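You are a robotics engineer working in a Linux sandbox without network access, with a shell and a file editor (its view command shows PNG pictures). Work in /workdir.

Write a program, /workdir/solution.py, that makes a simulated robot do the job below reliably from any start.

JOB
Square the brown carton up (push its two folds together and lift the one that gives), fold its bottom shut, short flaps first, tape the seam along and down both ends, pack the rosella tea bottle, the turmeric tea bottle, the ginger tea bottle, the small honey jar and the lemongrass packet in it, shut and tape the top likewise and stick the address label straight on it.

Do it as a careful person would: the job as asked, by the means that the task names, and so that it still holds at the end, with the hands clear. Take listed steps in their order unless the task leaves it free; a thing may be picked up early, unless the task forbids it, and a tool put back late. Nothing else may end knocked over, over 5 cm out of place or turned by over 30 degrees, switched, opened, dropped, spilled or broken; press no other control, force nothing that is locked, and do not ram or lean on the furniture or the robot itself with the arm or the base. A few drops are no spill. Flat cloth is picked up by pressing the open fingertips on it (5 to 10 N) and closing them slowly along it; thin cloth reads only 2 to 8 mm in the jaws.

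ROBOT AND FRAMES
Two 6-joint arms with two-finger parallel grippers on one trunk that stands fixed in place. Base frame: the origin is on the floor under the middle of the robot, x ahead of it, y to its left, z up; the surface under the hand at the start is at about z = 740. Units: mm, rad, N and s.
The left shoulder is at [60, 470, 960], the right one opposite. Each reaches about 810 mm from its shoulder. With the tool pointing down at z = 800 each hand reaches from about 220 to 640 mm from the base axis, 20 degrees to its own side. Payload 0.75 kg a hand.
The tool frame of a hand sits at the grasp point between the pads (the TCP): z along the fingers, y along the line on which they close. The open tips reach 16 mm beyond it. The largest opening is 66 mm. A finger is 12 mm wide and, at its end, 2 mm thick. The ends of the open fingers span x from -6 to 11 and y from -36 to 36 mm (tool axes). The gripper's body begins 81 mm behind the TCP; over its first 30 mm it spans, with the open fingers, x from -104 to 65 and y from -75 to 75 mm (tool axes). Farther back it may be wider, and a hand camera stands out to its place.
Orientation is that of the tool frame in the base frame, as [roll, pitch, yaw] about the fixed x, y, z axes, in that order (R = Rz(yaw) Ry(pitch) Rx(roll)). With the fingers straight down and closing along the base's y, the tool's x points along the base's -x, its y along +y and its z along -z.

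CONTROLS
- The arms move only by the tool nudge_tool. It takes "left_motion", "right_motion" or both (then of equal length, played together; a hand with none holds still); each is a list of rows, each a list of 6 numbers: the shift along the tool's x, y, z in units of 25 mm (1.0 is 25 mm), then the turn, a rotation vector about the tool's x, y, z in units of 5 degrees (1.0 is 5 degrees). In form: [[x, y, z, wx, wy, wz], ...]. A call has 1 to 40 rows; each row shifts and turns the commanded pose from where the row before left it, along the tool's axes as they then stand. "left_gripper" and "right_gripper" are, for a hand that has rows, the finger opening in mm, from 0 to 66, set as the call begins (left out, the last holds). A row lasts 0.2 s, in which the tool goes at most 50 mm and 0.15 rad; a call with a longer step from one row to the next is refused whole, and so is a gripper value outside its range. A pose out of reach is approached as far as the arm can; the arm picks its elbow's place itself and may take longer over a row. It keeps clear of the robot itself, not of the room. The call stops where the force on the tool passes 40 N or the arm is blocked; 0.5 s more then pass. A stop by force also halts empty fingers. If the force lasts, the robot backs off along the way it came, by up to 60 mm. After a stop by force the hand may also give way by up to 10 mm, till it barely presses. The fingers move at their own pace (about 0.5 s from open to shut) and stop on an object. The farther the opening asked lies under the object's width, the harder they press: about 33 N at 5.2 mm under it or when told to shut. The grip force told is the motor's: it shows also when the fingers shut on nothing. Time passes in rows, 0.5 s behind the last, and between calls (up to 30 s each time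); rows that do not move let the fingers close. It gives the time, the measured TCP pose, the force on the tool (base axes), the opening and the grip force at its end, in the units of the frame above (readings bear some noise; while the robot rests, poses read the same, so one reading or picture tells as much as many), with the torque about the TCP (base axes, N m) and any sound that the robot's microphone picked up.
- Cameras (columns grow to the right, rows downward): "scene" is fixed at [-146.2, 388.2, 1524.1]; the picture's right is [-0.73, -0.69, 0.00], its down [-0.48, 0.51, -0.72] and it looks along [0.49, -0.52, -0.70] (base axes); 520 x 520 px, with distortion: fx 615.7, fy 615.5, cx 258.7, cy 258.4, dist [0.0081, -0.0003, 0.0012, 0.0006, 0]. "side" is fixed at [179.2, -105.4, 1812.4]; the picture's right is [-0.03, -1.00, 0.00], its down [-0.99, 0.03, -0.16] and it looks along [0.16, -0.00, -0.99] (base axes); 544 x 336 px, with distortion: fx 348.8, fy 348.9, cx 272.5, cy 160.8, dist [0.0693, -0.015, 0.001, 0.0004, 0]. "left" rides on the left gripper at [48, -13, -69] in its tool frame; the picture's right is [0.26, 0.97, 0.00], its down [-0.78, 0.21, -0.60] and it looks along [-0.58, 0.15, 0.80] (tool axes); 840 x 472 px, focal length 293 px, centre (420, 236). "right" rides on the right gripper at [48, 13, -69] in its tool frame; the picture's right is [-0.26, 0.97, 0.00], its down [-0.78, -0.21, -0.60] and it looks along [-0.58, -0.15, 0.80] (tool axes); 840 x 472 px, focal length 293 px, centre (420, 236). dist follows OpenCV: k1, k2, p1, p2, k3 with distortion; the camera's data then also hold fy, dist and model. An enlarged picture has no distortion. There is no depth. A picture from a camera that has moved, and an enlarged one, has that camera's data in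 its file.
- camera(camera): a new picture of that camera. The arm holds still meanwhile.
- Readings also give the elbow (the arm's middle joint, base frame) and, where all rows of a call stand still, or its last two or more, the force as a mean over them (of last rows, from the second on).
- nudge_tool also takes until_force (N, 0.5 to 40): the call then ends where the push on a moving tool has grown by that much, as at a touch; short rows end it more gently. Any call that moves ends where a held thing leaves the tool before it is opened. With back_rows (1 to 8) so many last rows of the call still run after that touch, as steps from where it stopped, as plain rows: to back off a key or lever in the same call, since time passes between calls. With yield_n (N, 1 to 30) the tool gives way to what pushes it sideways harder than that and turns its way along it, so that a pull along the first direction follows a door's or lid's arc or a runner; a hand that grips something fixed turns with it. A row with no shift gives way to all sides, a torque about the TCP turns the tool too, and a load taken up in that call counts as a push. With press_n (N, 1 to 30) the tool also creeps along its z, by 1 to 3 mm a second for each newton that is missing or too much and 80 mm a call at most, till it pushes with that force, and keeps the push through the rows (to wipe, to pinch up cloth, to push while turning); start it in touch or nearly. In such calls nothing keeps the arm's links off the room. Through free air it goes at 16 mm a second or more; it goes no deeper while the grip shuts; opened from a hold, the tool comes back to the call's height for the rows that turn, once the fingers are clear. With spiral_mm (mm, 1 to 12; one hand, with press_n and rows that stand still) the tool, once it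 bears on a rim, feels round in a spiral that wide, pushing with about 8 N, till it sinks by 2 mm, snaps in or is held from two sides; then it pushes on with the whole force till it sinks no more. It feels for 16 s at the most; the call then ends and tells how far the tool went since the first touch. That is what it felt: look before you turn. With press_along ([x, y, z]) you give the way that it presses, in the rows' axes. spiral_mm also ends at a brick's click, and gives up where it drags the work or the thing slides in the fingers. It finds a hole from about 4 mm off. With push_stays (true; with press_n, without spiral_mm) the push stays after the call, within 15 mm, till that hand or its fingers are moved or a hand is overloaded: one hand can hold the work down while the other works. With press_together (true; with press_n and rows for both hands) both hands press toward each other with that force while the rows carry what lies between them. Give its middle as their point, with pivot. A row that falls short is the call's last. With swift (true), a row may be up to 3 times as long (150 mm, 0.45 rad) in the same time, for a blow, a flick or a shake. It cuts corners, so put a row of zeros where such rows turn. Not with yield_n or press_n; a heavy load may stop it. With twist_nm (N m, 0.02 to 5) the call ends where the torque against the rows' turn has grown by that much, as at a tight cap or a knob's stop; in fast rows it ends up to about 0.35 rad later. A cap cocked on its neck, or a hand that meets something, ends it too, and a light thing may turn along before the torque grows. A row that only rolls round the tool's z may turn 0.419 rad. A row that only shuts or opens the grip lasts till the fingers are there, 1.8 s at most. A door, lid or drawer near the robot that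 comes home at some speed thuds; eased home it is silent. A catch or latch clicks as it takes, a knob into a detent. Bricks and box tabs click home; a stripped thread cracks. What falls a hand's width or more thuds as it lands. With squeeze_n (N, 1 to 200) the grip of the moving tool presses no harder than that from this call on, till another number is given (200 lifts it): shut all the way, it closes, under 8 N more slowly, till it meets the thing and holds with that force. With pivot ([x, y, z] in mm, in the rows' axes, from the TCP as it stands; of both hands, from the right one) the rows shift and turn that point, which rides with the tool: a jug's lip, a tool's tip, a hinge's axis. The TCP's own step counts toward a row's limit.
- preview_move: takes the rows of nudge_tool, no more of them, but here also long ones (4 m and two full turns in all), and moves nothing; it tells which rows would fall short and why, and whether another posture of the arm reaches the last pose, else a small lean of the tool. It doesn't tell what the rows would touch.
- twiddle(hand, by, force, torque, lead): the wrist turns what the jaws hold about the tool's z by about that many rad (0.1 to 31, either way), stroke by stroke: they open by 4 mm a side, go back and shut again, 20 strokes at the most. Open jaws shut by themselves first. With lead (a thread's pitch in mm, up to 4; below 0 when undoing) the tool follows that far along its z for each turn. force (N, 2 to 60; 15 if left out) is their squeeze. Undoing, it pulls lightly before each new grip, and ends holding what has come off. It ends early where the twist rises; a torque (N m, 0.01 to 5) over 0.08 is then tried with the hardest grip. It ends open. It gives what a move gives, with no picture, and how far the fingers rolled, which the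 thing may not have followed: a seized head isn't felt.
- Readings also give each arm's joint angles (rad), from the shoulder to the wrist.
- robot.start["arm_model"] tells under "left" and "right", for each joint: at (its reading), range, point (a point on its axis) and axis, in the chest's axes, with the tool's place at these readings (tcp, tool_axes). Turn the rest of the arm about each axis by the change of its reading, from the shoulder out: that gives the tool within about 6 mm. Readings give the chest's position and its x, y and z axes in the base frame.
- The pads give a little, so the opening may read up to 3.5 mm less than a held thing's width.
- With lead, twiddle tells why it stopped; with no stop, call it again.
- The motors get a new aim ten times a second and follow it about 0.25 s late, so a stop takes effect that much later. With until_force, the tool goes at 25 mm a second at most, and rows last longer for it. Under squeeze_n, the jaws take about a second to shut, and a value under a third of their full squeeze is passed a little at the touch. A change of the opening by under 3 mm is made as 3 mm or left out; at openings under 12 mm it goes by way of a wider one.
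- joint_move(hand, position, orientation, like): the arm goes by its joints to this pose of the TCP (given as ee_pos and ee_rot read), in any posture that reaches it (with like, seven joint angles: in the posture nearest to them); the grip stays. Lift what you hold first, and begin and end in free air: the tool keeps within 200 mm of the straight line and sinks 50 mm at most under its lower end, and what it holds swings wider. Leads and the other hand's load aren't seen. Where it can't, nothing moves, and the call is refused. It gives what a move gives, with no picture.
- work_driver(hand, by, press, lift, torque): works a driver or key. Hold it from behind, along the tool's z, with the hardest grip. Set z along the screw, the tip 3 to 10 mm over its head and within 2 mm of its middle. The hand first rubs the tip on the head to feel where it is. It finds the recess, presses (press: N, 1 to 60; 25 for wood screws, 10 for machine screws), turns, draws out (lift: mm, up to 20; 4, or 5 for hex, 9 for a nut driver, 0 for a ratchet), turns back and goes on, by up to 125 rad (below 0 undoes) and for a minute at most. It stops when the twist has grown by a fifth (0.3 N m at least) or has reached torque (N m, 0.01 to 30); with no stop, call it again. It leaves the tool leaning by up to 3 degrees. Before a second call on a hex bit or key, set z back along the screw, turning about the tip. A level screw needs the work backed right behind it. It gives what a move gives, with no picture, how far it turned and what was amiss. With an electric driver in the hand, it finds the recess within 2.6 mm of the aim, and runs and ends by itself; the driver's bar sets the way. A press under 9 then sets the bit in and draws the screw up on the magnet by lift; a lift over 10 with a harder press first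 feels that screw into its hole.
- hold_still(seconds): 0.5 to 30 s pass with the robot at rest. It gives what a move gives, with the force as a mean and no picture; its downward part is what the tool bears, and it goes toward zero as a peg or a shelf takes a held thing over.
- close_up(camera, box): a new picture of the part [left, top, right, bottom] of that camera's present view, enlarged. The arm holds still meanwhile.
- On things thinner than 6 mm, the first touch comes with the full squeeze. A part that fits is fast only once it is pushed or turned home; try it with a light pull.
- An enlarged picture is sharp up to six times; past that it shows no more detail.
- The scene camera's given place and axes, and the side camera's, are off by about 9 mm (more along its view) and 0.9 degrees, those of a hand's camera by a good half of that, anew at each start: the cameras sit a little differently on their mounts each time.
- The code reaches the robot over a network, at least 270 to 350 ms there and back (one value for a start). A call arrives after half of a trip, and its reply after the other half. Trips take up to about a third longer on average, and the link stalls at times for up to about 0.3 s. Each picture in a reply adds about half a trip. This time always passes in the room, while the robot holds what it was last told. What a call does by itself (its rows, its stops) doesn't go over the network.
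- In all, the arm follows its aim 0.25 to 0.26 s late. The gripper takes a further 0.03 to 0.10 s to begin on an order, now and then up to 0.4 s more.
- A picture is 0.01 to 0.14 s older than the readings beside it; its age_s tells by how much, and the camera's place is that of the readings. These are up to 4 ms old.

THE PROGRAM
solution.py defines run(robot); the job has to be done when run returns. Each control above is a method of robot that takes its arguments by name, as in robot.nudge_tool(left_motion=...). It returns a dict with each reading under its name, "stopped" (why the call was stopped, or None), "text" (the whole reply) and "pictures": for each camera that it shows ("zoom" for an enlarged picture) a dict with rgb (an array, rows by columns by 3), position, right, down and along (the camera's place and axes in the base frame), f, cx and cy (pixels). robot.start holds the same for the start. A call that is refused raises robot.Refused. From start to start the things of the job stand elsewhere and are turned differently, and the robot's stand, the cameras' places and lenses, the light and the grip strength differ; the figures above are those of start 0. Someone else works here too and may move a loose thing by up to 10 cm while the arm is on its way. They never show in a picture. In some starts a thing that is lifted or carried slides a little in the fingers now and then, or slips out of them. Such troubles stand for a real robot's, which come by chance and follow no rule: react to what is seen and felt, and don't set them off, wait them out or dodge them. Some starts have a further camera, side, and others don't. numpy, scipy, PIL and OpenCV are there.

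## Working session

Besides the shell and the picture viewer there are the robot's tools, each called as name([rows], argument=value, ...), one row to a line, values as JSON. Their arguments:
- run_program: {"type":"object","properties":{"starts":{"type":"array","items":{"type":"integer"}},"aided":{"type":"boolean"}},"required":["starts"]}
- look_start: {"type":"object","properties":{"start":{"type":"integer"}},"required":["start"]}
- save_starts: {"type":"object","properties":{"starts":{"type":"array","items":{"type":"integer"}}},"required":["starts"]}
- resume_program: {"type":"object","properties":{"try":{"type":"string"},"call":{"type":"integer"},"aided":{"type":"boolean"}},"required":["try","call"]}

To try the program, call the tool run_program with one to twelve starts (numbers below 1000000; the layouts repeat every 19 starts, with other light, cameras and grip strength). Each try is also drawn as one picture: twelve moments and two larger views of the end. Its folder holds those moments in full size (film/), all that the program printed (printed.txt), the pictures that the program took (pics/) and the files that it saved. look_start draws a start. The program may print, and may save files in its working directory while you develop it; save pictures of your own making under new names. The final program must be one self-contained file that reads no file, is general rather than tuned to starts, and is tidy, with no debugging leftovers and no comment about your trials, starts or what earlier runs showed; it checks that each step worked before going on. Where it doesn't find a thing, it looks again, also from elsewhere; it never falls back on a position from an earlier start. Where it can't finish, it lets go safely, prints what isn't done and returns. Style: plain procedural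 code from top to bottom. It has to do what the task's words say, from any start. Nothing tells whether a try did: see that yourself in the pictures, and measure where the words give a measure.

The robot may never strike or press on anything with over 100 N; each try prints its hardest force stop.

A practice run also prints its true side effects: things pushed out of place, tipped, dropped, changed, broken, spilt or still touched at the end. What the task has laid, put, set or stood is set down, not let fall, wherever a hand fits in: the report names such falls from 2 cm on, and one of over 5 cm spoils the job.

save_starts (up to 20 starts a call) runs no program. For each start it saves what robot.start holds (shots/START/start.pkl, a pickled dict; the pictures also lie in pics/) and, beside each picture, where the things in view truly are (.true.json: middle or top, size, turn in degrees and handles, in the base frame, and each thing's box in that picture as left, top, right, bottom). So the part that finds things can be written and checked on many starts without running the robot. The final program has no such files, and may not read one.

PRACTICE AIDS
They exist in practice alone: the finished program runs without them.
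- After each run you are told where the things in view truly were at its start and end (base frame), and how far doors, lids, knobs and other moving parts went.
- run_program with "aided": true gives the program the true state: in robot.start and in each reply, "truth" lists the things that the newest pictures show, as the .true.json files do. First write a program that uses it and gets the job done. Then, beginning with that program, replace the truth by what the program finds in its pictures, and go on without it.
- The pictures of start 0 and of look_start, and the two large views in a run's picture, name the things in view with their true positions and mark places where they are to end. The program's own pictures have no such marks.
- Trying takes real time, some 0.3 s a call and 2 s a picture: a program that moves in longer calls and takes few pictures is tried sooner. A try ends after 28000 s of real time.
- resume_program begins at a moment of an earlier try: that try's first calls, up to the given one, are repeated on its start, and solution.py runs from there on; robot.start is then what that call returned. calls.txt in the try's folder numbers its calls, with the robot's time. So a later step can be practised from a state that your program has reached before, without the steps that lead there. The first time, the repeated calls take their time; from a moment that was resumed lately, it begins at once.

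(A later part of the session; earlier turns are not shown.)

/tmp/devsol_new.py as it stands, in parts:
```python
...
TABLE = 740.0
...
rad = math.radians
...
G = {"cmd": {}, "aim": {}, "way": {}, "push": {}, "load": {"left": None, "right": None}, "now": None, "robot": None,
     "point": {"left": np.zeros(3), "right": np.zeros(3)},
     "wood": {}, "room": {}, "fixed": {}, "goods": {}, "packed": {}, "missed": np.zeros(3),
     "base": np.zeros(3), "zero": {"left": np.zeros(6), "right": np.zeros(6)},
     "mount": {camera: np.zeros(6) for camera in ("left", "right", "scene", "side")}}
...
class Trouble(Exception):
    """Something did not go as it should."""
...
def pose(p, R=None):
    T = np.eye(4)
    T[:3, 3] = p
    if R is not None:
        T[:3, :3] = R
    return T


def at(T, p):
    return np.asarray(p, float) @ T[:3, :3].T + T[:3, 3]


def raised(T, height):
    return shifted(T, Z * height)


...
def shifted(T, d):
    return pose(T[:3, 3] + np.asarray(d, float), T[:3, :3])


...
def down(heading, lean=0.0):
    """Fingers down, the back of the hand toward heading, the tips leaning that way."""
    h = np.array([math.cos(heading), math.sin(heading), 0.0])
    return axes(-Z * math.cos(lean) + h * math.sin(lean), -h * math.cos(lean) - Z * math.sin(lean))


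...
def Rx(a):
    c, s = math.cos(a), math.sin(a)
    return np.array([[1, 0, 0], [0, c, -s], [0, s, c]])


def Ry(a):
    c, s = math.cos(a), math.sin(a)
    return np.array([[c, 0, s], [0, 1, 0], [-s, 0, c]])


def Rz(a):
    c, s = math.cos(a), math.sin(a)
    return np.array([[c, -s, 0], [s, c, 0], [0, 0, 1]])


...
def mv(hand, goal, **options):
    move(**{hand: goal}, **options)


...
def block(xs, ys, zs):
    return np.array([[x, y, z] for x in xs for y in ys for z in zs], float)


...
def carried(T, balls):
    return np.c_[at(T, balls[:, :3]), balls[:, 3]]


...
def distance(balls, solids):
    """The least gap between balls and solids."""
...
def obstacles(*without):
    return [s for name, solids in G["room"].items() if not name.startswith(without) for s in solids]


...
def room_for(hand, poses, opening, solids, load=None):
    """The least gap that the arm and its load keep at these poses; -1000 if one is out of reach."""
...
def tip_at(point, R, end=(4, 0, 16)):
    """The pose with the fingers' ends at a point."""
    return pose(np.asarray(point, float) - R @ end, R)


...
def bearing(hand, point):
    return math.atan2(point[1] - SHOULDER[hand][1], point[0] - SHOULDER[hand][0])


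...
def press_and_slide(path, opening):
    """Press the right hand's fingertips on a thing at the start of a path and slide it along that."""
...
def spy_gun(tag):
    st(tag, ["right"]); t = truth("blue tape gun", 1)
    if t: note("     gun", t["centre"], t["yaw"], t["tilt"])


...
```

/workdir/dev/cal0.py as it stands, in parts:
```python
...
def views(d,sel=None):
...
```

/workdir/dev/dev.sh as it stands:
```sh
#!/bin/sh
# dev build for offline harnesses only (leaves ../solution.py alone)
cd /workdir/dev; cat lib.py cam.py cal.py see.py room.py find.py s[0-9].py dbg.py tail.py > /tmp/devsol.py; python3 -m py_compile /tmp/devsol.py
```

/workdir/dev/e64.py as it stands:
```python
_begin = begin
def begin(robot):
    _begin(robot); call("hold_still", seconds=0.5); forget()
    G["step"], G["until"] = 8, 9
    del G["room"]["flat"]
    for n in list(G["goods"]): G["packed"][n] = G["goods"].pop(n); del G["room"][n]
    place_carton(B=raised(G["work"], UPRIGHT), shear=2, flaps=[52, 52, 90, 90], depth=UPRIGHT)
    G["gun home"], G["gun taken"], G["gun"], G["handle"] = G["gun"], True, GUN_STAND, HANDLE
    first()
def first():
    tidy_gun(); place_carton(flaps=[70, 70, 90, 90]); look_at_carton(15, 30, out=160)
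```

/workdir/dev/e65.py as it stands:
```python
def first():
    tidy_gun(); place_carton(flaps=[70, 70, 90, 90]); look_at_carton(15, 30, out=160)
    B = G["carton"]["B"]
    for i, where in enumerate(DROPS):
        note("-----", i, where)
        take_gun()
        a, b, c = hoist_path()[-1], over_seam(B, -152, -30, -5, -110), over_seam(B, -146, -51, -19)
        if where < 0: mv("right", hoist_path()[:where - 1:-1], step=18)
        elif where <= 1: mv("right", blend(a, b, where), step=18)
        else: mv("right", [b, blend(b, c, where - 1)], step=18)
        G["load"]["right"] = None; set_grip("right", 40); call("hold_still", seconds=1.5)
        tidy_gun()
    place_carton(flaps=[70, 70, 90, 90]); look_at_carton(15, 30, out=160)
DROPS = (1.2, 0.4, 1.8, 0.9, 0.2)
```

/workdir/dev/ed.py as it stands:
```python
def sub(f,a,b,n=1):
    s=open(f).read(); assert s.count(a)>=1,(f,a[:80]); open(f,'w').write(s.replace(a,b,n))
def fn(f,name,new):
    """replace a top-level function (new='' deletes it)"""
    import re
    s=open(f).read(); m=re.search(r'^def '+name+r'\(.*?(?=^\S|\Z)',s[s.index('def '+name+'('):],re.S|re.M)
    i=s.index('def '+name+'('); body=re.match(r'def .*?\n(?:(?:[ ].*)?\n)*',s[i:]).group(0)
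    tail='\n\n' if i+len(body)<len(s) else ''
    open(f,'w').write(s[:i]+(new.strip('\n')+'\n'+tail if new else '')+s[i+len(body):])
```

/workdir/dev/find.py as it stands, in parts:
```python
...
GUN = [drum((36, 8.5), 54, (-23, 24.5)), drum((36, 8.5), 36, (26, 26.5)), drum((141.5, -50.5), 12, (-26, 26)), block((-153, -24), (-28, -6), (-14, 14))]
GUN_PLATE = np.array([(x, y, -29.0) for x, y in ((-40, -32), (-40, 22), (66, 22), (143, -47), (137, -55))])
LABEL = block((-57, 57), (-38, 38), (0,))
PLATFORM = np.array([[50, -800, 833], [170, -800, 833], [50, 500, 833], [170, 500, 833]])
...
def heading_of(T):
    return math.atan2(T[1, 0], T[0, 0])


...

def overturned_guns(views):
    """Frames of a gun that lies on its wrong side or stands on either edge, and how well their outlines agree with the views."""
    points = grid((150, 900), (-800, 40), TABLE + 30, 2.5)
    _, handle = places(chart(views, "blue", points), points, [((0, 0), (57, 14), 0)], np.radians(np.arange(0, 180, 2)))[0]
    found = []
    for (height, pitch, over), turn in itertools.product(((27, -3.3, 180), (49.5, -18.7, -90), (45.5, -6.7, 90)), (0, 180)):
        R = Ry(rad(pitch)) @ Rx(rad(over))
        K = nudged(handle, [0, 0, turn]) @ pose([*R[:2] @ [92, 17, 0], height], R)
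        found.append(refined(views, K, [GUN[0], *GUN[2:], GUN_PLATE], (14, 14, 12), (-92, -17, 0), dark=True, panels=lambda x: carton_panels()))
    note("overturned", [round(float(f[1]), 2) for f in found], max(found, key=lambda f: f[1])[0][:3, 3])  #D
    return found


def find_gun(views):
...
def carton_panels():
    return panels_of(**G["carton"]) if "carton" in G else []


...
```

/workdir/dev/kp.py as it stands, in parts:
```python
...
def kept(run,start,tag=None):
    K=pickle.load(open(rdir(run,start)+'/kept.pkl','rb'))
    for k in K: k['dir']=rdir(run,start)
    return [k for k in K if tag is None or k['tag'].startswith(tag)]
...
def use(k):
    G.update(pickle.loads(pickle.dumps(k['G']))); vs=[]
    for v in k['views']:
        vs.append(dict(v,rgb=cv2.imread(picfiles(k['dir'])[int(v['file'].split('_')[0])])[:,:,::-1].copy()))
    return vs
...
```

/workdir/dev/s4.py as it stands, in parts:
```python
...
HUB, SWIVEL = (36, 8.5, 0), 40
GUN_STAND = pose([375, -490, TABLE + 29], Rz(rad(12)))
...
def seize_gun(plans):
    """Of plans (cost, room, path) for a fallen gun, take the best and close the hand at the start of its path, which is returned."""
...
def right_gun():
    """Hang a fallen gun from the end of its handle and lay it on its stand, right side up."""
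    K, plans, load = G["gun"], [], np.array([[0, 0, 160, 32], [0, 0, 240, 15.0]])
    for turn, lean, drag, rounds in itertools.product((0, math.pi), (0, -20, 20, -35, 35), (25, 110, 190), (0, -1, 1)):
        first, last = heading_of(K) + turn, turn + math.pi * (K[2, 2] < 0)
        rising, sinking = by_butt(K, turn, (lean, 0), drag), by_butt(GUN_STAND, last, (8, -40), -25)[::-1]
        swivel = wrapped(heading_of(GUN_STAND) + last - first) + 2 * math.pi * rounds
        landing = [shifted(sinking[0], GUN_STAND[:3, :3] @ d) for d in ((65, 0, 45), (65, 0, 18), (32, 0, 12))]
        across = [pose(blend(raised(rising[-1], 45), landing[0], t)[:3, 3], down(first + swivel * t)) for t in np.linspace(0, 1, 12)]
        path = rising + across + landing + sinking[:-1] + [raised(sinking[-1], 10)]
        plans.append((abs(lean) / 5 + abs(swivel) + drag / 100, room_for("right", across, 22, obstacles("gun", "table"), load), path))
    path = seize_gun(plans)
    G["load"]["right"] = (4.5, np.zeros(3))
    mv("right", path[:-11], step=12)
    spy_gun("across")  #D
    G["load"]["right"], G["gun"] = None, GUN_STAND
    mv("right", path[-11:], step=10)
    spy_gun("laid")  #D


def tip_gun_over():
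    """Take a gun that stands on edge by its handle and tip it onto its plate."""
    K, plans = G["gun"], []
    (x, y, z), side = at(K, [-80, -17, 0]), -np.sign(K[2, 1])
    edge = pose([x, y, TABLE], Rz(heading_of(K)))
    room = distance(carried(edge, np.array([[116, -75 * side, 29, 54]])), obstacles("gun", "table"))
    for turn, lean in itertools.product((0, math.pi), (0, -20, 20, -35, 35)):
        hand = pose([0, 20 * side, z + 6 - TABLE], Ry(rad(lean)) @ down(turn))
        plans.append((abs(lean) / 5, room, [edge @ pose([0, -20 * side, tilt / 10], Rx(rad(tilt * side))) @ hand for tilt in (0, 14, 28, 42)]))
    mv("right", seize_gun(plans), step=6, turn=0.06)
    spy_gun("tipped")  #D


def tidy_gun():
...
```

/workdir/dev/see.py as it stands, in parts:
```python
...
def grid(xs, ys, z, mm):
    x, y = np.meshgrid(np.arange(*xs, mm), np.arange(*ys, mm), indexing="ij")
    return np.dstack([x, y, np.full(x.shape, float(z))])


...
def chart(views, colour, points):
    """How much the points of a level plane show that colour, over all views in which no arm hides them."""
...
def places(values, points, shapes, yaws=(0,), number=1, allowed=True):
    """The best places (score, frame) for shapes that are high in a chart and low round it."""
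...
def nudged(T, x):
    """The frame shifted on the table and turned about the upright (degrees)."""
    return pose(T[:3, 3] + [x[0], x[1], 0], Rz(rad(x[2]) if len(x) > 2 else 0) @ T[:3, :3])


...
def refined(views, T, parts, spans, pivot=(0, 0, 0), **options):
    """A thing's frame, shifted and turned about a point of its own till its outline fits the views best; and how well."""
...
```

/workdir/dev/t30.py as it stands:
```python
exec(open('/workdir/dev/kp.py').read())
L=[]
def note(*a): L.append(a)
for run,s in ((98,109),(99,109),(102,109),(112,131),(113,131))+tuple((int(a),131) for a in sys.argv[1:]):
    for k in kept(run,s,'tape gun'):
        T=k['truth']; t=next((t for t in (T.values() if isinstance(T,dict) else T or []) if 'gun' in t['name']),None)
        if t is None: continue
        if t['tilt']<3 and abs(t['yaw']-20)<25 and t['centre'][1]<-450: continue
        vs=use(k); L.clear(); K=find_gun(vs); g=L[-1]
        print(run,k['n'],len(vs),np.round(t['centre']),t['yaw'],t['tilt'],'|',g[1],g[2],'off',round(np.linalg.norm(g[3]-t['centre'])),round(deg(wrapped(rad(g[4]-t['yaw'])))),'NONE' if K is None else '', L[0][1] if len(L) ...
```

View /workdir/runs/115_start131/film.png

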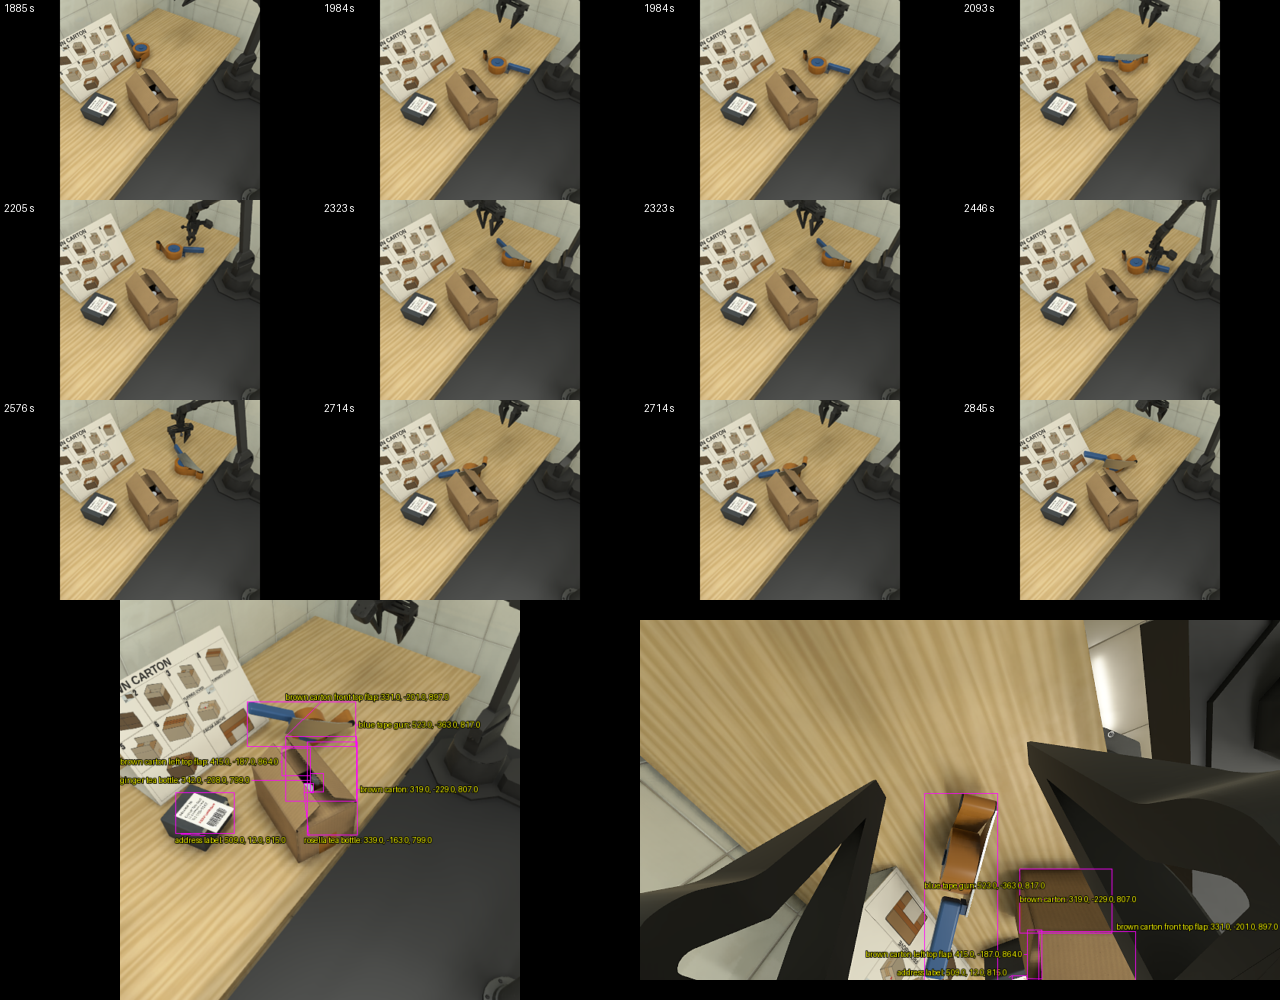

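```bash
cd /workdir/dev; grep -E "TROUB|FAIL|CRASH|DRY" /tmp/dryA.txt /tmp/dryB.txt | cut -c1-160 | sort | uniq -c | sort -rn | head -30; cat /tmp/dryA.txt /tmp/dryB.txt | grep -E "^transfer|^pack" > /tmp/n1; grep -E "^transfer|^pack" /tmp/dryOld.txt > /tmp/o1; diff /tmp/o1 /tmp/n1 | head -20; pgrep -f dry2
cp /tmp/s4_before3.py s4.py; python3 - <<'E'
import sys
sys.path.insert(0,'/workdir/dev')
from ed import *
sub('s4.py','raised(sinking[-1], 10)]','raised(sinking[-1], 30 if K[2, 2] < 0 else 10)]')
fn('s4.py','tip_gun_over','''def tip_gun_over():
    """Take a gun that stands on edge by its handle and tip it over, onto its plate if there is room."""
    K, plans = G["gun"], []
    x, y, z = at(K, [-80, -17, 0])
    edge = pose([x, y, TABLE], Rz(heading_of(K)))
    for side, turn, lean in itertools.product((1, -1), (0, math.pi), (0, -20, 20, -35, 35)):
        room = distance(carried(edge, np.array([[116, -75 * side, 29, 54]])), obstacles("gun", "table"))
        hand = pose([0, 20 * side, z + 6 - TABLE], Ry(rad(lean)) @ down(turn))
        path = [edge @ pose([0, -20 * side, tilt / 10], Rx(rad(tilt * side))) @ hand for tilt in (0, 14, 28, 42)]
        plans.append((abs(lean) / 5 + 15 * (side * K[2, 1] > 0), room, path))
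    mv("right", seize_gun(plans), step=6, turn=0.06)
    spy_gun("tipped")  #D
''')
fn('find.py','overturned_guns','''def overturned_guns(views):
    """Frames of a gun that lies on its wrong side or stands on either edge, and how well their outlines agree with the views."""
    found = []
    for height, pitch, over in ((27, -3.3, 180), (49.5, -18.7, -90), (45.5, -6.7, 90), (77, 26, -90)):
        R = Ry(rad(pitch)) @ Rx(rad(over))
        points = grid((150, 900), (-800, 40), TABLE + max(30, height - R[2] @ [92, 17, 0]), 2.5)
        _, handle = places(chart(views, "blue", points), points, [((0, 0), (57, 14), 0)], np.radians(np.arange(0, 180, 2)))[0]
        for turn in (0, 180):
            K = nudged(handle, [0, 0, turn]) @ pose([*R[:2] @ [92, 17, 0], height], R)
            found.append(refined(views, K, [GUN[0], *GUN[2:], GUN_PLATE], (14, 14, 12), (-92, -17, 0), dark=True, panels=lambda x: carton_panels()))
    note("overturned", [round(float(f[1]), 2) for f in found], max(found, key=lambda f: f[1])[0][:3, 3])  #D
    return found
''')
E
sed -n '/^def seize_gun/,/^def right_gun/p' s4.py; sed -n '/^def places/,/^def /p' see.py; ./dev.sh; sed -e 's/((98,109),(99,109),(102,109),(112,131),(113,131))+//' t30.py > t32.py; (python3 t32.py 114 > /tmp/o.txt 2>&1 &  python3 t32.py 115 > /tmp/n.txt 2>&1; wait); cat /tmp/o.txt /tmp/n.txt
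```

```text
def seize_gun(plans):
    """Of plans (cost, room, path) for a fallen gun, take the best and close the hand at the start of its path, which is returned."""
    def room(plan):
        return min(plan[1], room_for("right", plan[2], 60, obstacles("gun", "table")), 2 * room_for("right", plan[2][:1], 60, G["room"]["gun"][:-1]))

    best = max(plans, key=lambda plan: min(room(plan), 25) - plan[0])
    note("plan", round(best[0], 1), round(room(best)))  #D
    if room(best) < 0:
        drag_gun()
        raise Trouble("the tape gun had to be dragged into reach")
    T = best[2][0]
    go("right", T @ pose(-70 * Z), 60)
    clamp_gun(shifted(T, settle("right", T @ pose(-45 * Z), (1, 1, 0), 1.5)))
    return best[2]


def right_gun():
def places(values, points, shapes, yaws=(0,), number=1, allowed=True):
    """The best places (score, frame) for shapes that are high in a chart and low round it."""
    mm = points[1, 0, 0] - points[0, 0, 0]
    n = int(max(math.hypot(*np.abs(c) + h) + r + 12 for c, h, r in shapes) / mm)
    x, y = np.mgrid[-n:n + 1, -n:n + 1] * mm
    scores = []
    for yaw in yaws:
        u, v = x * math.cos(yaw) + y * math.sin(yaw), y * math.cos(yaw) - x * math.sin(yaw)
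        kernel = 0
        for shape in shapes:
            d = beyond(u, v, *shape)
            inner, outer = (d < 0) & (d > -25), (d > 2) & (d < 12)
            kernel = kernel + (inner / inner.sum() - outer / outer.sum()) / len(shapes)
        scores.append(cv2.filter2D(values, -1, kernel, borderType=cv2.BORDER_REPLICATE))
    score, turn, found = np.max(scores, 0) * allowed, np.argmax(scores, 0), []
    for _ in range(number):
        i = np.unravel_index(score.argmax(), score.shape)
        found.append((float(score[i]), pose([*points[i][:2], TABLE], Rz(yaws[turn[i]]))))
        score[np.linalg.norm(points - points[i], axis=-1) < 32] = 0
    return found


def block(xs, ys, zs):
114 91 3 [ 699. -466.  769.] 150.0 0 | 0.74 0.71 off 2 0  
114 99 3 [ 699. -466.  769.] 150.0 0 | 0.77 0.7 off 1 0  
114 116 3 [ 439. -506.  769.] 148.0 0 | 0.86 0.69 off 1 0  
114 179 3 [ 640. -485.  789.] 136.0 90 | 0.21 0.55 off 2 0  [0.3, 0.2, 0.55, 0.21, 0.31, 0.2, 0.31, 0.21]
114 186 3 [ 640. -485.  789.] 136.0 90 | 0.23 0.55 off 2 1  [0.29, 0.2, 0.55, 0.21, 0.37, 0.22, 0.28, 0.26]
114 202 3 [ 538. -510.  767.] 76.0 175 | 0.3 0.58 off 2 0  [0.58, 0.3, 0.29, 0.28, 0.37, 0.3, 0.25, 0.29]
114 258 3 [ 649. -452.  789.] 168.0 90 | 0.23 0.51 off 1 0  [0.27, 0.0, 0.51, 0.0, 0.32, 0.0, 0.28, 0.2]
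114 265 3 [ 649. -452.  789.] 168.0 90 | 0.2 0.51 off 1 0  [0.28, 0.22, 0.51, 0.19, 0.33, 0.23, 0.27, 0.22]
114 281 3 [ 653. -461.  789.] 161.0 90 | 0.2 0.5 off 2 -1  [0.29, 0.0, 0.5, 0.0, 0.32, 0.0, 0.28, 0.0]
114 288 3 [ 653. -461.  789.] 161.0 90 | 0.18 0.49 off 2 -1  [0.3, 0.24, 0.49, 0.19, 0.33, 0.21, 0.29, 0.22]
114 304 3 [ 523. -520.  767.] 78.0 176 | 0.27 0.49 off 0 0  [0.49, 0.3, 0.27, 0.27, 0.36, 0.27, 0.25, 0.27]
114 360 3 [ 614. -313.  817.] 151.0 90 | 0.42 0.68 off 1 0  [0.37, 0.22, 0.56, 0.22, 0.45, 0.27, 0.68, 0.29]
114 367 3 [ 614. -313.  817.] 151.0 90 | 0.23 0.67 off 1 0  [0.29, 0.24, 0.29, 0.27, 0.29, 0.32, 0.67, 0.3]
114 370 4 [ 614. -313.  817.] 151.0 90 | 0.19 0.67 off 1 0  [0.31, 0.26, 0.4, 0.24, 0.38, 0.29, 0.67, 0.3]
114 375 5 [ 614. -313.  817.] 151.0 90 | 0.17 0.65 off 1 0  [0.33, 0.25, 0.4, 0.22, 0.39, 0.27, 0.65, 0.28]
114 379 6 [ 614. -313.  817.] 151.0 90 | 0.17 0.65 off 1 0  [0.33, 0.25, 0.4, 0.22, 0.39, 0.27, 0.65, 0.28]
114 382 7 [ 614. -313.  817.] 151.0 90 | 0.19 0.64 off 1 0  [0.33, 0.24, 0.37, 0.24, 0.37, 0.25, 0.64, 0.27]
115 91 3 [ 699. -466.  769.] 150.0 0 | 0.74 0.71 off 2 0  
115 109 3 [ 440. -510.  769.] 146.0 0 | 0.86 0.69 off 1 0  
115 171 3 [ 500. -450.  767.] -154.0 176 | 0.26 0.57 off 2 -1  [0.26, 0.57, 0.25, 0.31, 0.29, 0.32, 0.32, 0.29]
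115 186 3 [ 403. -528.  769.] -155.0 180 | 0.34 0.49 off 3 -4  [0.25, 0.49, 0.2, 0.35, 0.24, 0.35, 0.22, 0.32]
115 243 3 [ 674. -572.  767.] -128.0 176 | 0.41 0.57 off 2 0  [0.29, 0.57, 0.29, 0.27, 0.29, 0.33, 0.24, 0.24]
115 260 3 [ 409. -609.  769.] 155.0 180 | 0.38 0.39 off 8 -4 NONE [0.39, 0.22, 0.33, 0.2, 0.33, 0.2, 0.27, 0.24]
115 263 4 [ 409. -609.  769.] 155.0 180 | 0.36 0.36 off 8 -3 NONE [0.36, 0.22, 0.31, 0.2, 0.32, 0.2, 0.26, 0.27]
115 268 5 [ 409. -609.  769.] 155.0 180 | 0.36 0.36 off 8 -3 NONE [0.36, 0.22, 0.31, 0.2, 0.32, 0.2, 0.26, 0.27]
115 272 6 [ 409. -609.  769.] 155.0 180 | 0.36 0.36 off 8 -3 NONE [0.36, 0.22, 0.31, 0.2, 0.32, 0.2, 0.26, 0.27]
115 275 7 [ 409. -609.  769.] 155.0 180 | 0.27 0.41 off 4 -1  [0.41, 0.21, 0.31, 0.18, 0.31, 0.21, 0.24, 0.23]
115 333 3 [ 616. -319.  817.] 142.0 90 | 0.43 0.68 off 1 0  [0.36, 0.23, 0.56, 0.2, 0.46, 0.27, 0.68, 0.29]
115 349 3 [ 582. -416.  767.] 147.0 176 | 0.23 0.52 off 2 -1  [0.52, 0.0, 0.29, 0.21, 0.32, 0.2, 0.28, 0.12]
115 364 3 [ 400. -526.  769.] 146.0 180 | 0.29 0.42 off 3 -2 NONE [0.42, 0.19, 0.28, 0.19, 0.29, 0.2, 0.22, 0.26]
115 367 4 [ 400. -526.  769.] 146.0 180 | 0.28 0.39 off 3 -3 NONE [0.39, 0.22, 0.28, 0.19, 0.29, 0.22, 0.23, 0.28]
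115 372 5 [ 400. -526.  769.] 146.0 180 | 0.28 0.39 off 3 -3  [0.39, 0.22, 0.28, 0.19, 0.29, 0.22, 0.23, 0.28]
115 429 3 [ 508. -297.  789.] -151.0 90 | 0.29 0.54 off 1 1  [0.32, 0.32, 0.33, 0.54, 0.3, 0.34, 0.32, 0.34]
115 445 3 [ 532. -323.  789.] -143.0 90 | 0.3 0.54 off 1 1  [0.35, 0.29, 0.37, 0.54, 0.36, 0.34, 0.39, 0.32]
115 461 3 [ 553. -326.  789.] -131.0 90 | 0.31 0.52 off 1 1  [0.4, 0.3, 0.35, 0.52, 0.39, 0.32, 0.34, 0.32]
115 477 3 [ 525. -365.  817.] -129.0 90 | 0.25 0.57 off 0 0  [0.31, 0.29, 0.32, 0.35, 0.33, 0.29, 0.35, 0.57]
115 480 4 [ 525. -365.  817.] -129.0 90 | 0.21 0.56 off 0 0  [0.28, 0.29, 0.3, 0.34, 0.29, 0.3, 0.31, 0.56]
115 485 5 [ 525. -365.  817.] -129.0 90 | 0.14 0.56 off 0 0  [0.29, 0.29, 0.28, 0.35, 0.3, 0.3, 0.3, 0.56]
115 489 6 [ 525. -365.  817.] -129.0 90 | 0.14 0.56 off 0 0  [0.29, 0.29, 0.28, 0.35, 0.29, 0.3, 0.31, 0.56]
115 492 7 [ 525. -365.  817.] -129.0 90 | 0.11 0.59 off 0 0  [0.29, 0.28, 0.29, 0.35, 0.29, 0.32, 0.29, 0.59]
```

```bash
cd /workdir/dev; wc -l /tmp/n1 /tmp/o1 /tmp/dryA.txt /tmp/dryB.txt; python3 - <<'E'
import sys
sys.path.insert(0,'/workdir/dev')
from ed import *
sub('find.py','((27, -3.3, 180), (49.5','((27, -3.3, 180), (29, 0, 180), (49.5')
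E
./dev.sh; (timeout 250 python3 mcg.py 2 150 > /tmp/o.txt 2>&1 &  python3 t32.py 115 > /tmp/n.txt 2>&1; wait); cat /tmp/o.txt; cut -c1-150 /tmp/n.txt; sed -i 's/^DROPS = .*/DROPS = (1.2, 1.8, 0.9, 1.5, 0.7)/' e65.py; ./build.sh res131.py e64.py e65.py
```

```text
  133 /tmp/n1
  133 /tmp/o1
  178 /tmp/dryA.txt
  157 /tmp/dryB.txt
  601 total
Counter({'ok': 116, 'drag ok': 34}) [array([ 529., -475.,  740.]), array([ 420., -467.,  947.]), array([ 455., -319.,  947.]), array([ 490., -215.,  947.])]
115 91 3 [ 699. -466.  769.] 150.0 0 | 0.74 0.71 off 2 0  
115 109 3 [ 440. -510.  769.] 146.0 0 | 0.86 0.69 off 1 0  
115 171 3 [ 500. -450.  767.] -154.0 176 | 0.26 0.57 off 2 -1  [0.26, 0.57, 0.27, 0.53, 0.25, 0.31, 0.29, 0.32, 0.32, 0.29]
115 186 3 [ 403. -528.  769.] -155.0 180 | 0.34 0.55 off 3 0  [0.25, 0.49, 0.27, 0.55, 0.2, 0.35, 0.24, 0.35, 0.22, 0.32]
115 243 3 [ 674. -572.  767.] -128.0 176 | 0.41 0.57 off 2 0  [0.29, 0.57, 0.28, 0.53, 0.29, 0.27, 0.29, 0.33, 0.24, 0.24]
115 260 3 [ 409. -609.  769.] 155.0 180 | 0.38 0.49 off 3 0  [0.39, 0.22, 0.49, 0.22, 0.33, 0.2, 0.33, 0.2, 0.27, 0.24]
115 263 4 [ 409. -609.  769.] 155.0 180 | 0.36 0.41 off 2 0 NONE [0.36, 0.22, 0.41, 0.22, 0.31, 0.2, 0.32, 0.2, 0.26, 0.27]
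115 268 5 [ 409. -609.  769.] 155.0 180 | 0.36 0.41 off 2 0  [0.36, 0.22, 0.41, 0.22, 0.31, 0.2, 0.32, 0.2, 0.26, 0.27]
115 272 6 [ 409. -609.  769.] 155.0 180 | 0.36 0.41 off 2 0  [0.36, 0.22, 0.41, 0.22, 0.31, 0.2, 0.32, 0.2, 0.26, 0.27]
115 275 7 [ 409. -609.  769.] 155.0 180 | 0.27 0.46 off 2 0  [0.41, 0.21, 0.46, 0.23, 0.31, 0.18, 0.31, 0.21, 0.24, 0.23]
115 333 3 [ 616. -319.  817.] 142.0 90 | 0.43 0.68 off 1 0  [0.36, 0.23, 0.36, 0.23, 0.56, 0.2, 0.46, 0.27, 0.68, 0.29]
115 349 3 [ 582. -416.  767.] 147.0 176 | 0.23 0.52 off 2 -1  [0.52, 0.0, 0.49, 0.0, 0.29, 0.21, 0.32, 0.2, 0.28, 0.12]
115 364 3 [ 400. -526.  769.] 146.0 180 | 0.29 0.47 off 3 0  [0.42, 0.19, 0.47, 0.2, 0.28, 0.19, 0.29, 0.2, 0.22, 0.26]
115 367 4 [ 400. -526.  769.] 146.0 180 | 0.28 0.42 off 2 0 NONE [0.39, 0.22, 0.42, 0.2, 0.28, 0.19, 0.29, 0.22, 0.23, 0.28]
115 372 5 [ 400. -526.  769.] 146.0 180 | 0.28 0.42 off 2 0  [0.39, 0.22, 0.42, 0.2, 0.28, 0.19, 0.29, 0.22, 0.23, 0.28]
115 429 3 [ 508. -297.  789.] -151.0 90 | 0.29 0.54 off 1 1  [0.32, 0.32, 0.34, 0.31, 0.33, 0.54, 0.3, 0.34, 0.32, 0.34]
115 445 3 [ 532. -323.  789.] -143.0 90 | 0.3 0.54 off 1 1  [0.35, 0.29, 0.36, 0.3, 0.37, 0.54, 0.36, 0.34, 0.39, 0.32]
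115 461 3 [ 553. -326.  789.] -131.0 90 | 0.31 0.52 off 1 1  [0.4, 0.3, 0.39, 0.31, 0.35, 0.52, 0.39, 0.32, 0.34, 0.32]
115 477 3 [ 525. -365.  817.] -129.0 90 | 0.25 0.57 off 0 0  [0.31, 0.29, 0.31, 0.29, 0.32, 0.35, 0.33, 0.29, 0.35, 0.57]
115 480 4 [ 525. -365.  817.] -129.0 90 | 0.21 0.56 off 0 0  [0.28, 0.29, 0.29, 0.28, 0.3, 0.34, 0.29, 0.3, 0.31, 0.56]
115 485 5 [ 525. -365.  817.] -129.0 90 | 0.14 0.56 off 0 0  [0.29, 0.29, 0.29, 0.28, 0.28, 0.35, 0.3, 0.3, 0.3, 0.56]
115 489 6 [ 525. -365.  817.] -129.0 90 | 0.14 0.56 off 0 0  [0.29, 0.29, 0.28, 0.28, 0.28, 0.35, 0.29, 0.3, 0.31, 0.56]
115 492 7 [ 525. -365.  817.] -129.0 90 | 0.11 0.59 off 0 0  [0.29, 0.28, 0.28, 0.28, 0.29, 0.35, 0.29, 0.32, 0.29, 0.59]
```

resume_program(try="109_start131", call=978, aided=true)

```text
start 131: the program ran to its end; ended at 2224 s after 143 calls; force stops 0; side effects: none; picture: runs/116_start131/film.png
truly, at the start (base frame, mm): brown carton middle [336.0, -263.0, 742.0], turned -84.0 degrees; rosella tea bottle middle [276.0, -86.0, 795.0], turned -95.0 degrees; brown carton inside top [276.0, -270.0, 818.0], turned -84.0 degrees; turmeric tea bottle middle [338.0, -82.0, 795.0], turned -69.0 degrees; ginger tea bottle middle [443.0, 211.0, 795.0], turned 154.0 degrees; small honey jar middle [336.0, 137.0, 772.0], turned 136.0 degrees; lemongrass packet middle [389.0, 43.0, 770.0], turned -93.0 degrees; address label middle [509.0, 12.0, 815.0], turned -78.0 degrees; brown carton left wall middle [332.0, -228.0, 748.0], turned to 2.0 degrees (shut 90.0, open 0.0); label feeder middle [534.0, 17.0, 777.0], turned -78.0 degrees; brown carton left top flap middle [431.0, -217.0, 748.0], turned to 0.0 degrees (shut 90.0, open 0.0); brown carton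 left bottom flap middle [232.0, -239.0, 748.0], turned to 0.0 degrees (shut 90.0, open 0.0); brown carton front top flap middle [439.0, -252.0, 742.0], turned to 0.0 degrees (shut 90.0, open 0.0); brown carton front bottom flap middle [232.0, -275.0, 742.0], turned to 0.0 degrees (shut 90.0, open 0.0); brown carton back wall middle [352.0, -412.0, 751.0], turned to 178.0 degrees (shut 90.0, open 0.0); brown carton back top flap middle [455.0, -401.0, 751.0], turned to 0.0 degrees (shut 90.0, open 0.0)
truly, at the end (base frame, mm): brown carton middle [322.0, -228.0, 807.0], turned 158.0 degrees; rosella tea bottle middle [340.0, -162.0, 799.0], turned -20.0 degrees; ginger tea bottle middle [343.0, -207.0, 799.0], turned -12.0 degrees; small honey jar middle [382.0, -142.0, 778.0], turned 24.0 degrees; address label middle [509.0, 12.0, 815.0], turned -78.0 degrees; blue tape gun middle [526.0, -291.0, 827.0], turned -91.0 degrees; brown carton front top flap middle [334.0, -201.0, 897.0], turned to 51.8 degrees (shut 90.0, open 0.0); brown carton left top flap middle [418.0, -185.0, 864.0], turned to 97.2 degrees (shut 90.0, open 0.0)
truly, parts that move: brown carton left wall turns from 90 (shut) to 0 (open) degrees: 2 at the start, 2 to 88.7 on the way, 88.7 at the end; brown carton left top flap turns from 90 (shut) to 0 (open) degrees: 0 at the start, 0 to 97.3 on the way, 97.2 at the end; brown carton left bottom flap turns from 90 (shut) to 0 (open) degrees: 0 at the start, 0 to 89.7 on the way, 89.7 at the end; brown carton front top flap turns from 90 (shut) to 0 (open) degrees: 0 at the start, 0 to 51.8 on the way, 51.8 at the end; brown carton front bottom flap turns from 90 (shut) to 0 (open) degrees: 0 at the start, 0 to 90 on the way, 90 at the end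; brown carton back wall turns from 90 (shut) to 0 (open) degrees: 178 at the start, 91.3 to 178 on the way, 91.3 at the end; brown carton back top flap turns from 90 (shut) to 0 (open) degrees: 0 at the start, 0 to 51.7 on the way, 51.6 at the end; brown carton right top flap turns from 90 (shut) to 0 (open) degrees: 88.1 at the start, 88 to 88.1 on the way, 88 at the end
```

```bash
cd /workdir; cut -c1-200 runs/116_start131/log.txt | tail -32; tail -1 runs/116_start131/printed.txt | cut -c1-200
```

```text
gun 0.66 0.63 [ 466.7 -594.5  769. ] 32 (array([ 467.1, -596.6,  769. ]), 32.0, 0)
carton 0.50 #151 (351,-159,68) shear 4 flaps [ 56  52  92 102] | off [ 49.1 147.3   5.5] yaw -0.0 th 89 [51.8, 51.7, 97.3, 88.1]
----- 0 1.2
handle 0.96 [-3.8 -2.4]
gun gripped #158 t=2049 |r [ 427 -641  763] e=[ 1 -1  0] F=[ 0 -1  5] g=21.6
overturned [0.6, 0.35, 0.61, 0.35, 0.39, 0.59, 0.47, 0.37, 0.38, 0.42] [478.1 -39.9 769. ]
gun 0.34 0.61 [478.1 -39.9 769. ] 112 (array([ 522. , -205.6,  789. ]), -86.0, 90)
plan 1.6 -1000
drag gun [ -78. -480.    0.] 11 -18
TROUBLE the tape gun lies where the hand cannot get at it
overturned [0.32, 0.35, 0.32, 0.35, 0.33, 0.6, 0.36, 0.37, 0.3, 0.4] [ 521.7 -205.9  789.5]
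gun 0.31 0.6 [ 521.7 -205.9  789.5] -85 (array([ 522. , -205.6,  789. ]), -86.0, 90)
plan 0.0 -49
drag gun [-122. -314.   -0.] 0 15
dragged #186 t=2129 |r [ 399 -563  855] e=[-7 -8 -7] F=[ 8 -1 -2] g=35.7
TROUBLE the tape gun had to be dragged into reach
overturned [0.42, 0.34, 0.42, 0.33, 0.37, 0.58, 0.46, 0.35, 0.36, 0.4] [ 525.6 -203.8  789.5]
gun 0.31 0.58 [ 525.6 -203.8  789.5] -88 (array([ 527. , -205.6,  789. ]), -89.0, 90)
drag gun [-126. -316.   -0.] 0 15
dragged #202 t=2172 |r [ 397 -563  855] e=[-8 -8 -7] F=[ 8 -2 -2] g=35.7
overturned [0.34, 0.29, 0.35, 0.28, 0.25, 0.32, 0.32, 0.28, 0.42, 0.35] [ 570.  -199.9  817. ]
gun 0.44 0.42 [ 570.  -199.9  817. ] 59 (array([ 528. , -292.6,  827. ]), -91.0, 90)
overturned [0.32, 0.28, 0.32, 0.27, 0.3, 0.3, 0.29, 0.26, 0.34, 0.33] [ 577.7 -185.   817. ]
gun 0.18 0.34 [ 577.7 -185.   817. ] 58 (array([ 528. , -292.6,  827. ]), -91.0, 90)
overturned [0.29, 0.28, 0.29, 0.27, 0.29, 0.29, 0.28, 0.26, 0.32, 0.33] [ 530.6 -307.9  817. ]
gun 0.12 0.33 [ 530.6 -307.9  817. ] -101 (array([ 528. , -292.6,  827. ]), -91.0, 90)
overturned [0.27, 0.28, 0.28, 0.27, 0.27, 0.29, 0.27, 0.26, 0.32, 0.33] [ 530.6 -307.9  817. ]
gun 0.12 0.33 [ 530.6 -307.9  817. ] -101 (array([ 528. , -292.6,  827. ]), -91.0, 90)
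overturned [0.23, 0.26, 0.23, 0.26, 0.23, 0.3, 0.23, 0.28, 0.31, 0.33] [ 528.4 -312.1  817. ]
gun 0.12 0.33 [ 528.4 -312.1  817. ] -100 (array([ 528. , -292.6,  827. ]), -91.0, 90)
CRASH ['first()', 'tidy_gun()', 'look_for_gun()', 'G["gun"] = sought(find_gun, "tape gun", [picture("right")] + views_of(G["gun"][:3, 3], 280, ()))', 'raise Trouble(f"the {what} cannot be seen")', '<r
END 226 2223 MB 333
```

View /workdir/runs/116_start131/film.png

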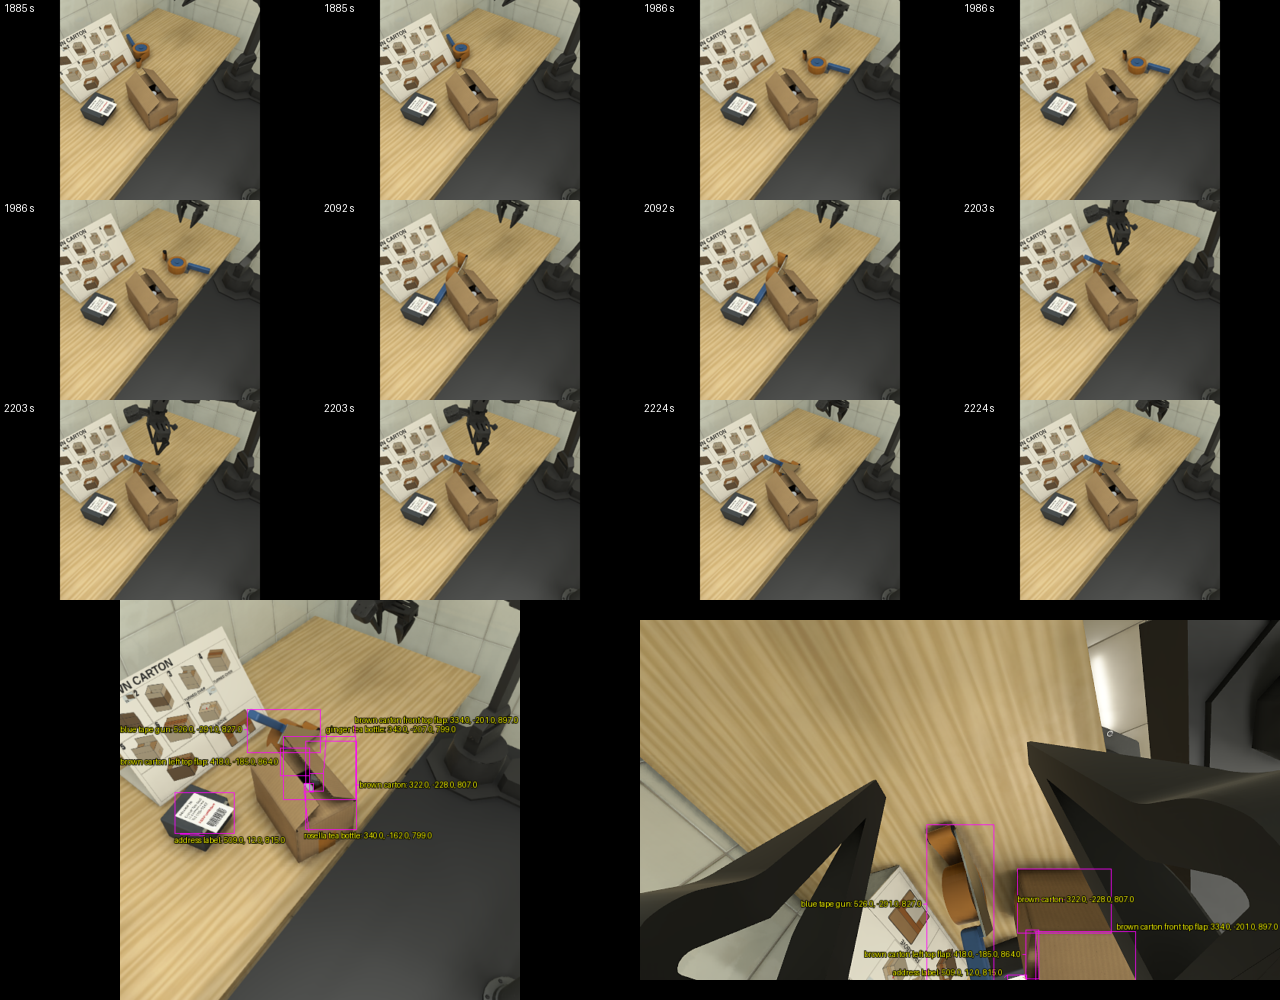

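```bash
cd /workdir/dev; cat > t33.py <<'E'
exec(open('/workdir/dev/kp.py').read())
def note(*a): pass
for k in kept(116,131,'tape gun')[-5::4]:
    vs=use(k); T=k['truth']; t=next((t for t in (T.values() if isinstance(T,dict) else T or []) if 'gun' in t['name']),None); print(t)
    for over in (-90,90):
        print(over,[(p,round(float(refined(vs,pose(t['centre'],Rz(rad(t['yaw']))@Ry(rad(p))@Rx(rad(over))),[GUN[0],*GUN[2:],GUN_PLATE],(4,4,3),(-92,-17,0),dark=True,panels=lambda x:carton_panels())[1]),2)) for p in (10,26,40,44,47,50,53,56,60)])
E
python3 t33.py
```

```text
{'name': 'blue tape gun', 'centre': array([ 528. , -292.6,  827. ]), 'size': [307.0, 125.0, 58.0], 'yaw': -91.0, 'tilt': 90, 'foot_top_z': [671.0, 983.0], 'handles': [[527.0, -242.0, 908.0]], 'n': 211}
-90 [(10, 0.28), (26, 0.31), (40, 0.43), (44, 0.48), (47, 0.55), (50, 0.6), (53, 0.52), (56, 0.46), (60, 0.41)]
90 [(10, 0.32), (26, 0.29), (40, 0.28), (44, 0.3), (47, 0.3), (50, 0.3), (53, 0.3), (56, 0.33), (60, 0.35)]
{'name': 'blue tape gun', 'centre': array([ 528. , -292.6,  827. ]), 'size': [307.0, 125.0, 58.0], 'yaw': -91.0, 'tilt': 90, 'foot_top_z': [671.0, 983.0], 'handles': [[527.0, -242.0, 908.0]], 'n': 226}
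-90 [(10, 0.3), (26, 0.32), (40, 0.42), (44, 0.47), (47, 0.55), (50, 0.59), (53, 0.51), (56, 0.47), (60, 0.42)]
90 [(10, 0.33), (26, 0.29), (40, 0.28), (44, 0.28), (47, 0.29), (50, 0.3), (53, 0.3), (56, 0.31), (60, 0.33)]
```

```bash
cd /workdir/dev; python3 - <<'E'
import sys
sys.path.insert(0,'/workdir/dev')
from ed import *
sub('find.py','for height, pitch, over in ((27, -3.3, 180), (29, 0, 180), (49.5, -18.7, -90), (45.5, -6.7, 90), (77, 26, -90)):','for height, pitch, over in GUN_RESTS:')
sub('find.py','LABEL = block(','''# Height of its middle, pitch and roll in each way that the gun can rest, other than on its plate.
GUN_RESTS = [(27, -3.3, 180), (29, 0, 180), (45.5, -6.7, 90), (49.5, -18.7, -90), (77, 26, -90), (87, 49.5, -90)]
LABEL = block(''')
fn('s4.py','drag_gun','''def way_out(K):
    """The shifts that take a fallen gun into the open, by the way that leaves it the most room."""
    balls = carried(K, np.array([(*HUB, 54), (141, -45, 0, 18), (-80, -17, 0, 14), (-140, -17, 0, 14)]))
    way = ((GUN_STAND - K)[:3, 3] + [25, -30, 0]) * [1, 1, 0]
    return max((np.vstack([np.linspace(0, via, 4), np.linspace(via, way, 4)[1:]]) for via in (way / 2, way * X, way * Y)),
               key=lambda shifts: min(10, distance(np.vstack([balls + [*d, 0] for d in shifts[1:]]), obstacles("gun", "table"))))


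def drag_gun():
    """Press the fingertips on a fallen gun's roll and drag it into the open."""
    K = G["gun"]
    top, shifts = at(K, HUB) + Z * (27 if abs(K[2, 2]) > 0.5 else 54), way_out(K)
    paths = [[tip_at(top + d, down(bearing("right", top) + rad(turn), rad(lean))) for d in shifts]
             for lean in (0, 20, 35, 50) for turn in (0, 45, -45, 90, -90)]
    rooms = [min(15, room_for("right", [raised(path[0], 50)] + path, 36, obstacles("gun", "table"))) for path in paths]
    note("drag gun", shifts[-1].round(), int(np.argmax(rooms)), round(max(rooms)))  #D
    if max(rooms) < 0:
        raise Trouble("the tape gun lies where the hand cannot get at it")
    G["gun"] = shifted(K, shifts[-1])
    press_and_slide(paths[np.argmax(rooms)], 36)
''')
fn('s4.py','tip_gun_over','''def tip_gun_over():
    """Take a gun that stands on edge by its handle, slide it into the open and tip it onto its plate."""
    K, plans = G["gun"], []
    (x, y, z), side, shifts = at(K, [-80, -17, 0]), -np.sign(K[2, 1]), way_out(K)
    edge = pose([x, y, TABLE], Rz(heading_of(K)))
    for turn, lean in itertools.product((0, math.pi), (0, -20, 20, -35, 35)):
        hand = pose([0, 20 * side, z + 6 - TABLE], Ry(rad(lean)) @ down(turn))
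        tipping = [edge @ pose([0, -20 * side, tilt / 10], Rx(rad(tilt * side))) @ hand for tilt in (0, 14, 28, 42)]
        plans.append((abs(lean) / 5, 25, [shifted(tipping[0], d) for d in shifts] + [shifted(T, shifts[-1]) for T in tipping[1:]]))
    path = seize_gun(plans)
    G["gun"] = shifted(K, shifts[-1])
    mv("right", path, step=6, turn=0.06)
    spy_gun("tipped")  #D
''')
E
./dev.sh; sed -i 's/a=rng.choice(\[0,0,1,1,2,3\]); height,pitch,over=.*/a=rng.choice([2,2,3,3,4,5]); height,pitch,over=GUN_RESTS[a]/' mcg.py; timeout 250 python3 mcg.py 2 150;  ./build.sh res131.py e64.py e65.py
```

```text
Counter({'ok': 133, 'drag ok': 16, 'none': 1}) [array([ 529., -475.,  740.]), array([ 420., -467.,  878.]), array([ 455., -319.,  878.]), array([ 490., -215.,  878.])]
none 5 [576.0, -75.0] -116 185 619 -490 207
```

resume_program(try="109_start131", call=978, aided=true)

```text
start 131: the program ran to its end; ended at 3523 s after 675 calls; force stops 0; side effects: none; picture: runs/117_start131/film.png
truly, at the start (base frame, mm): brown carton middle [336.0, -263.0, 742.0], turned -84.0 degrees; rosella tea bottle middle [276.0, -86.0, 795.0], turned -95.0 degrees; brown carton inside top [276.0, -270.0, 818.0], turned -84.0 degrees; turmeric tea bottle middle [338.0, -82.0, 795.0], turned -69.0 degrees; ginger tea bottle middle [443.0, 211.0, 795.0], turned 154.0 degrees; small honey jar middle [336.0, 137.0, 772.0], turned 136.0 degrees; lemongrass packet middle [389.0, 43.0, 770.0], turned -93.0 degrees; address label middle [509.0, 12.0, 815.0], turned -78.0 degrees; brown carton left wall middle [332.0, -228.0, 748.0], turned to 2.0 degrees (shut 90.0, open 0.0); label feeder middle [534.0, 17.0, 777.0], turned -78.0 degrees; brown carton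 left top flap middle [431.0, -217.0, 748.0], turned to 0.0 degrees (shut 90.0, open 0.0); brown carton left bottom flap middle [232.0, -239.0, 748.0], turned to 0.0 degrees (shut 90.0, open 0.0); brown carton front top flap middle [439.0, -252.0, 742.0], turned to 0.0 degrees (shut 90.0, open 0.0); brown carton front bottom flap middle [232.0, -275.0, 742.0], turned to 0.0 degrees (shut 90.0, open 0.0); brown carton back wall middle [352.0, -412.0, 751.0], turned to 178.0 degrees (shut 90.0, open 0.0); brown carton back top flap middle [455.0, -401.0, 751.0], turned to 0.0 degrees (shut 90.0, open 0.0)
truly, at the end (base frame, mm): brown carton middle [265.0, -198.0, 807.0], turned 140.0 degrees; rosella tea bottle middle [305.0, -143.0, 799.0], turned -35.0 degrees; small honey jar middle [350.0, -134.0, 778.0], turned 7.0 degrees; address label middle [292.0, -166.0, 875.0], turned -131.0 degrees; brown carton left top flap middle [370.0, -187.0, 864.0], turned to 97.1 degrees (shut 90.0, open 0.0); brown carton front top flap middle [290.0, -169.0, 873.0], turned to 90.4 degrees (shut 90.0, open 0.0); brown carton left wall middle [399.0, -210.0, 807.0], turned to 88.7 degrees (shut 90.0, open 0.0); blue tape gun middle [460.0, -601.0, 769.0], turned 31.0 degrees; brown carton back top flap middle [337.0, -108.0, 873.0], turned to 90.4 degrees (shut 90.0, open 0.0); brown carton right top flap middle [258.0, -91.0, 868.0], turned to 91.2 degrees (shut 90.0, open 0.0); brown carton left bottom flap middle [370.0, -186.0, 745.0], turned to 89.7 degrees (shut 90.0, open 0.0); brown carton front bottom flap middle [290.0, -169.0, 742.0], turned to 90.0 degrees (shut 90.0, open 0.0)
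truly, parts that move: brown carton left wall turns from 90 (shut) to 0 (open) degrees: 2 at the start, 2 to 88.7 on the way, 88.7 at the end; brown carton left top flap turns from 90 (shut) to 0 (open) degrees: 0 at the start, 0 to 97.3 on the way, 97.1 at the end; brown carton left bottom flap turns from 90 (shut) to 0 (open) degrees: 0 at the start, 0 to 89.7 on the way, 89.7 at the end; brown carton front top flap turns from 90 (shut) to 0 (open) degrees: 0 at the start, 0 to 90.6 on the way, 90.4 at the end; brown carton front bottom flap turns from 90 (shut) to 0 (open) degrees: 0 at the start, 0 to 90 on the way, 90 at the end; brown carton back wall turns from 90 (shut) to 0 (open) degrees: 178 at the start, 91.3 to 178 on the way, 91.3 at the end; brown carton back top flap turns from 90 (shut) to 0 (open) degrees: 0 at the start, 0 to 90.5 on the way, 90.4 at the end; brown carton right top flap turns from 90 (shut) to 0 (open) degrees: 88.1 at the start, 88 to 93.6 on the way, 91.2 at the end
The carton is packed, taped and labelled.
```

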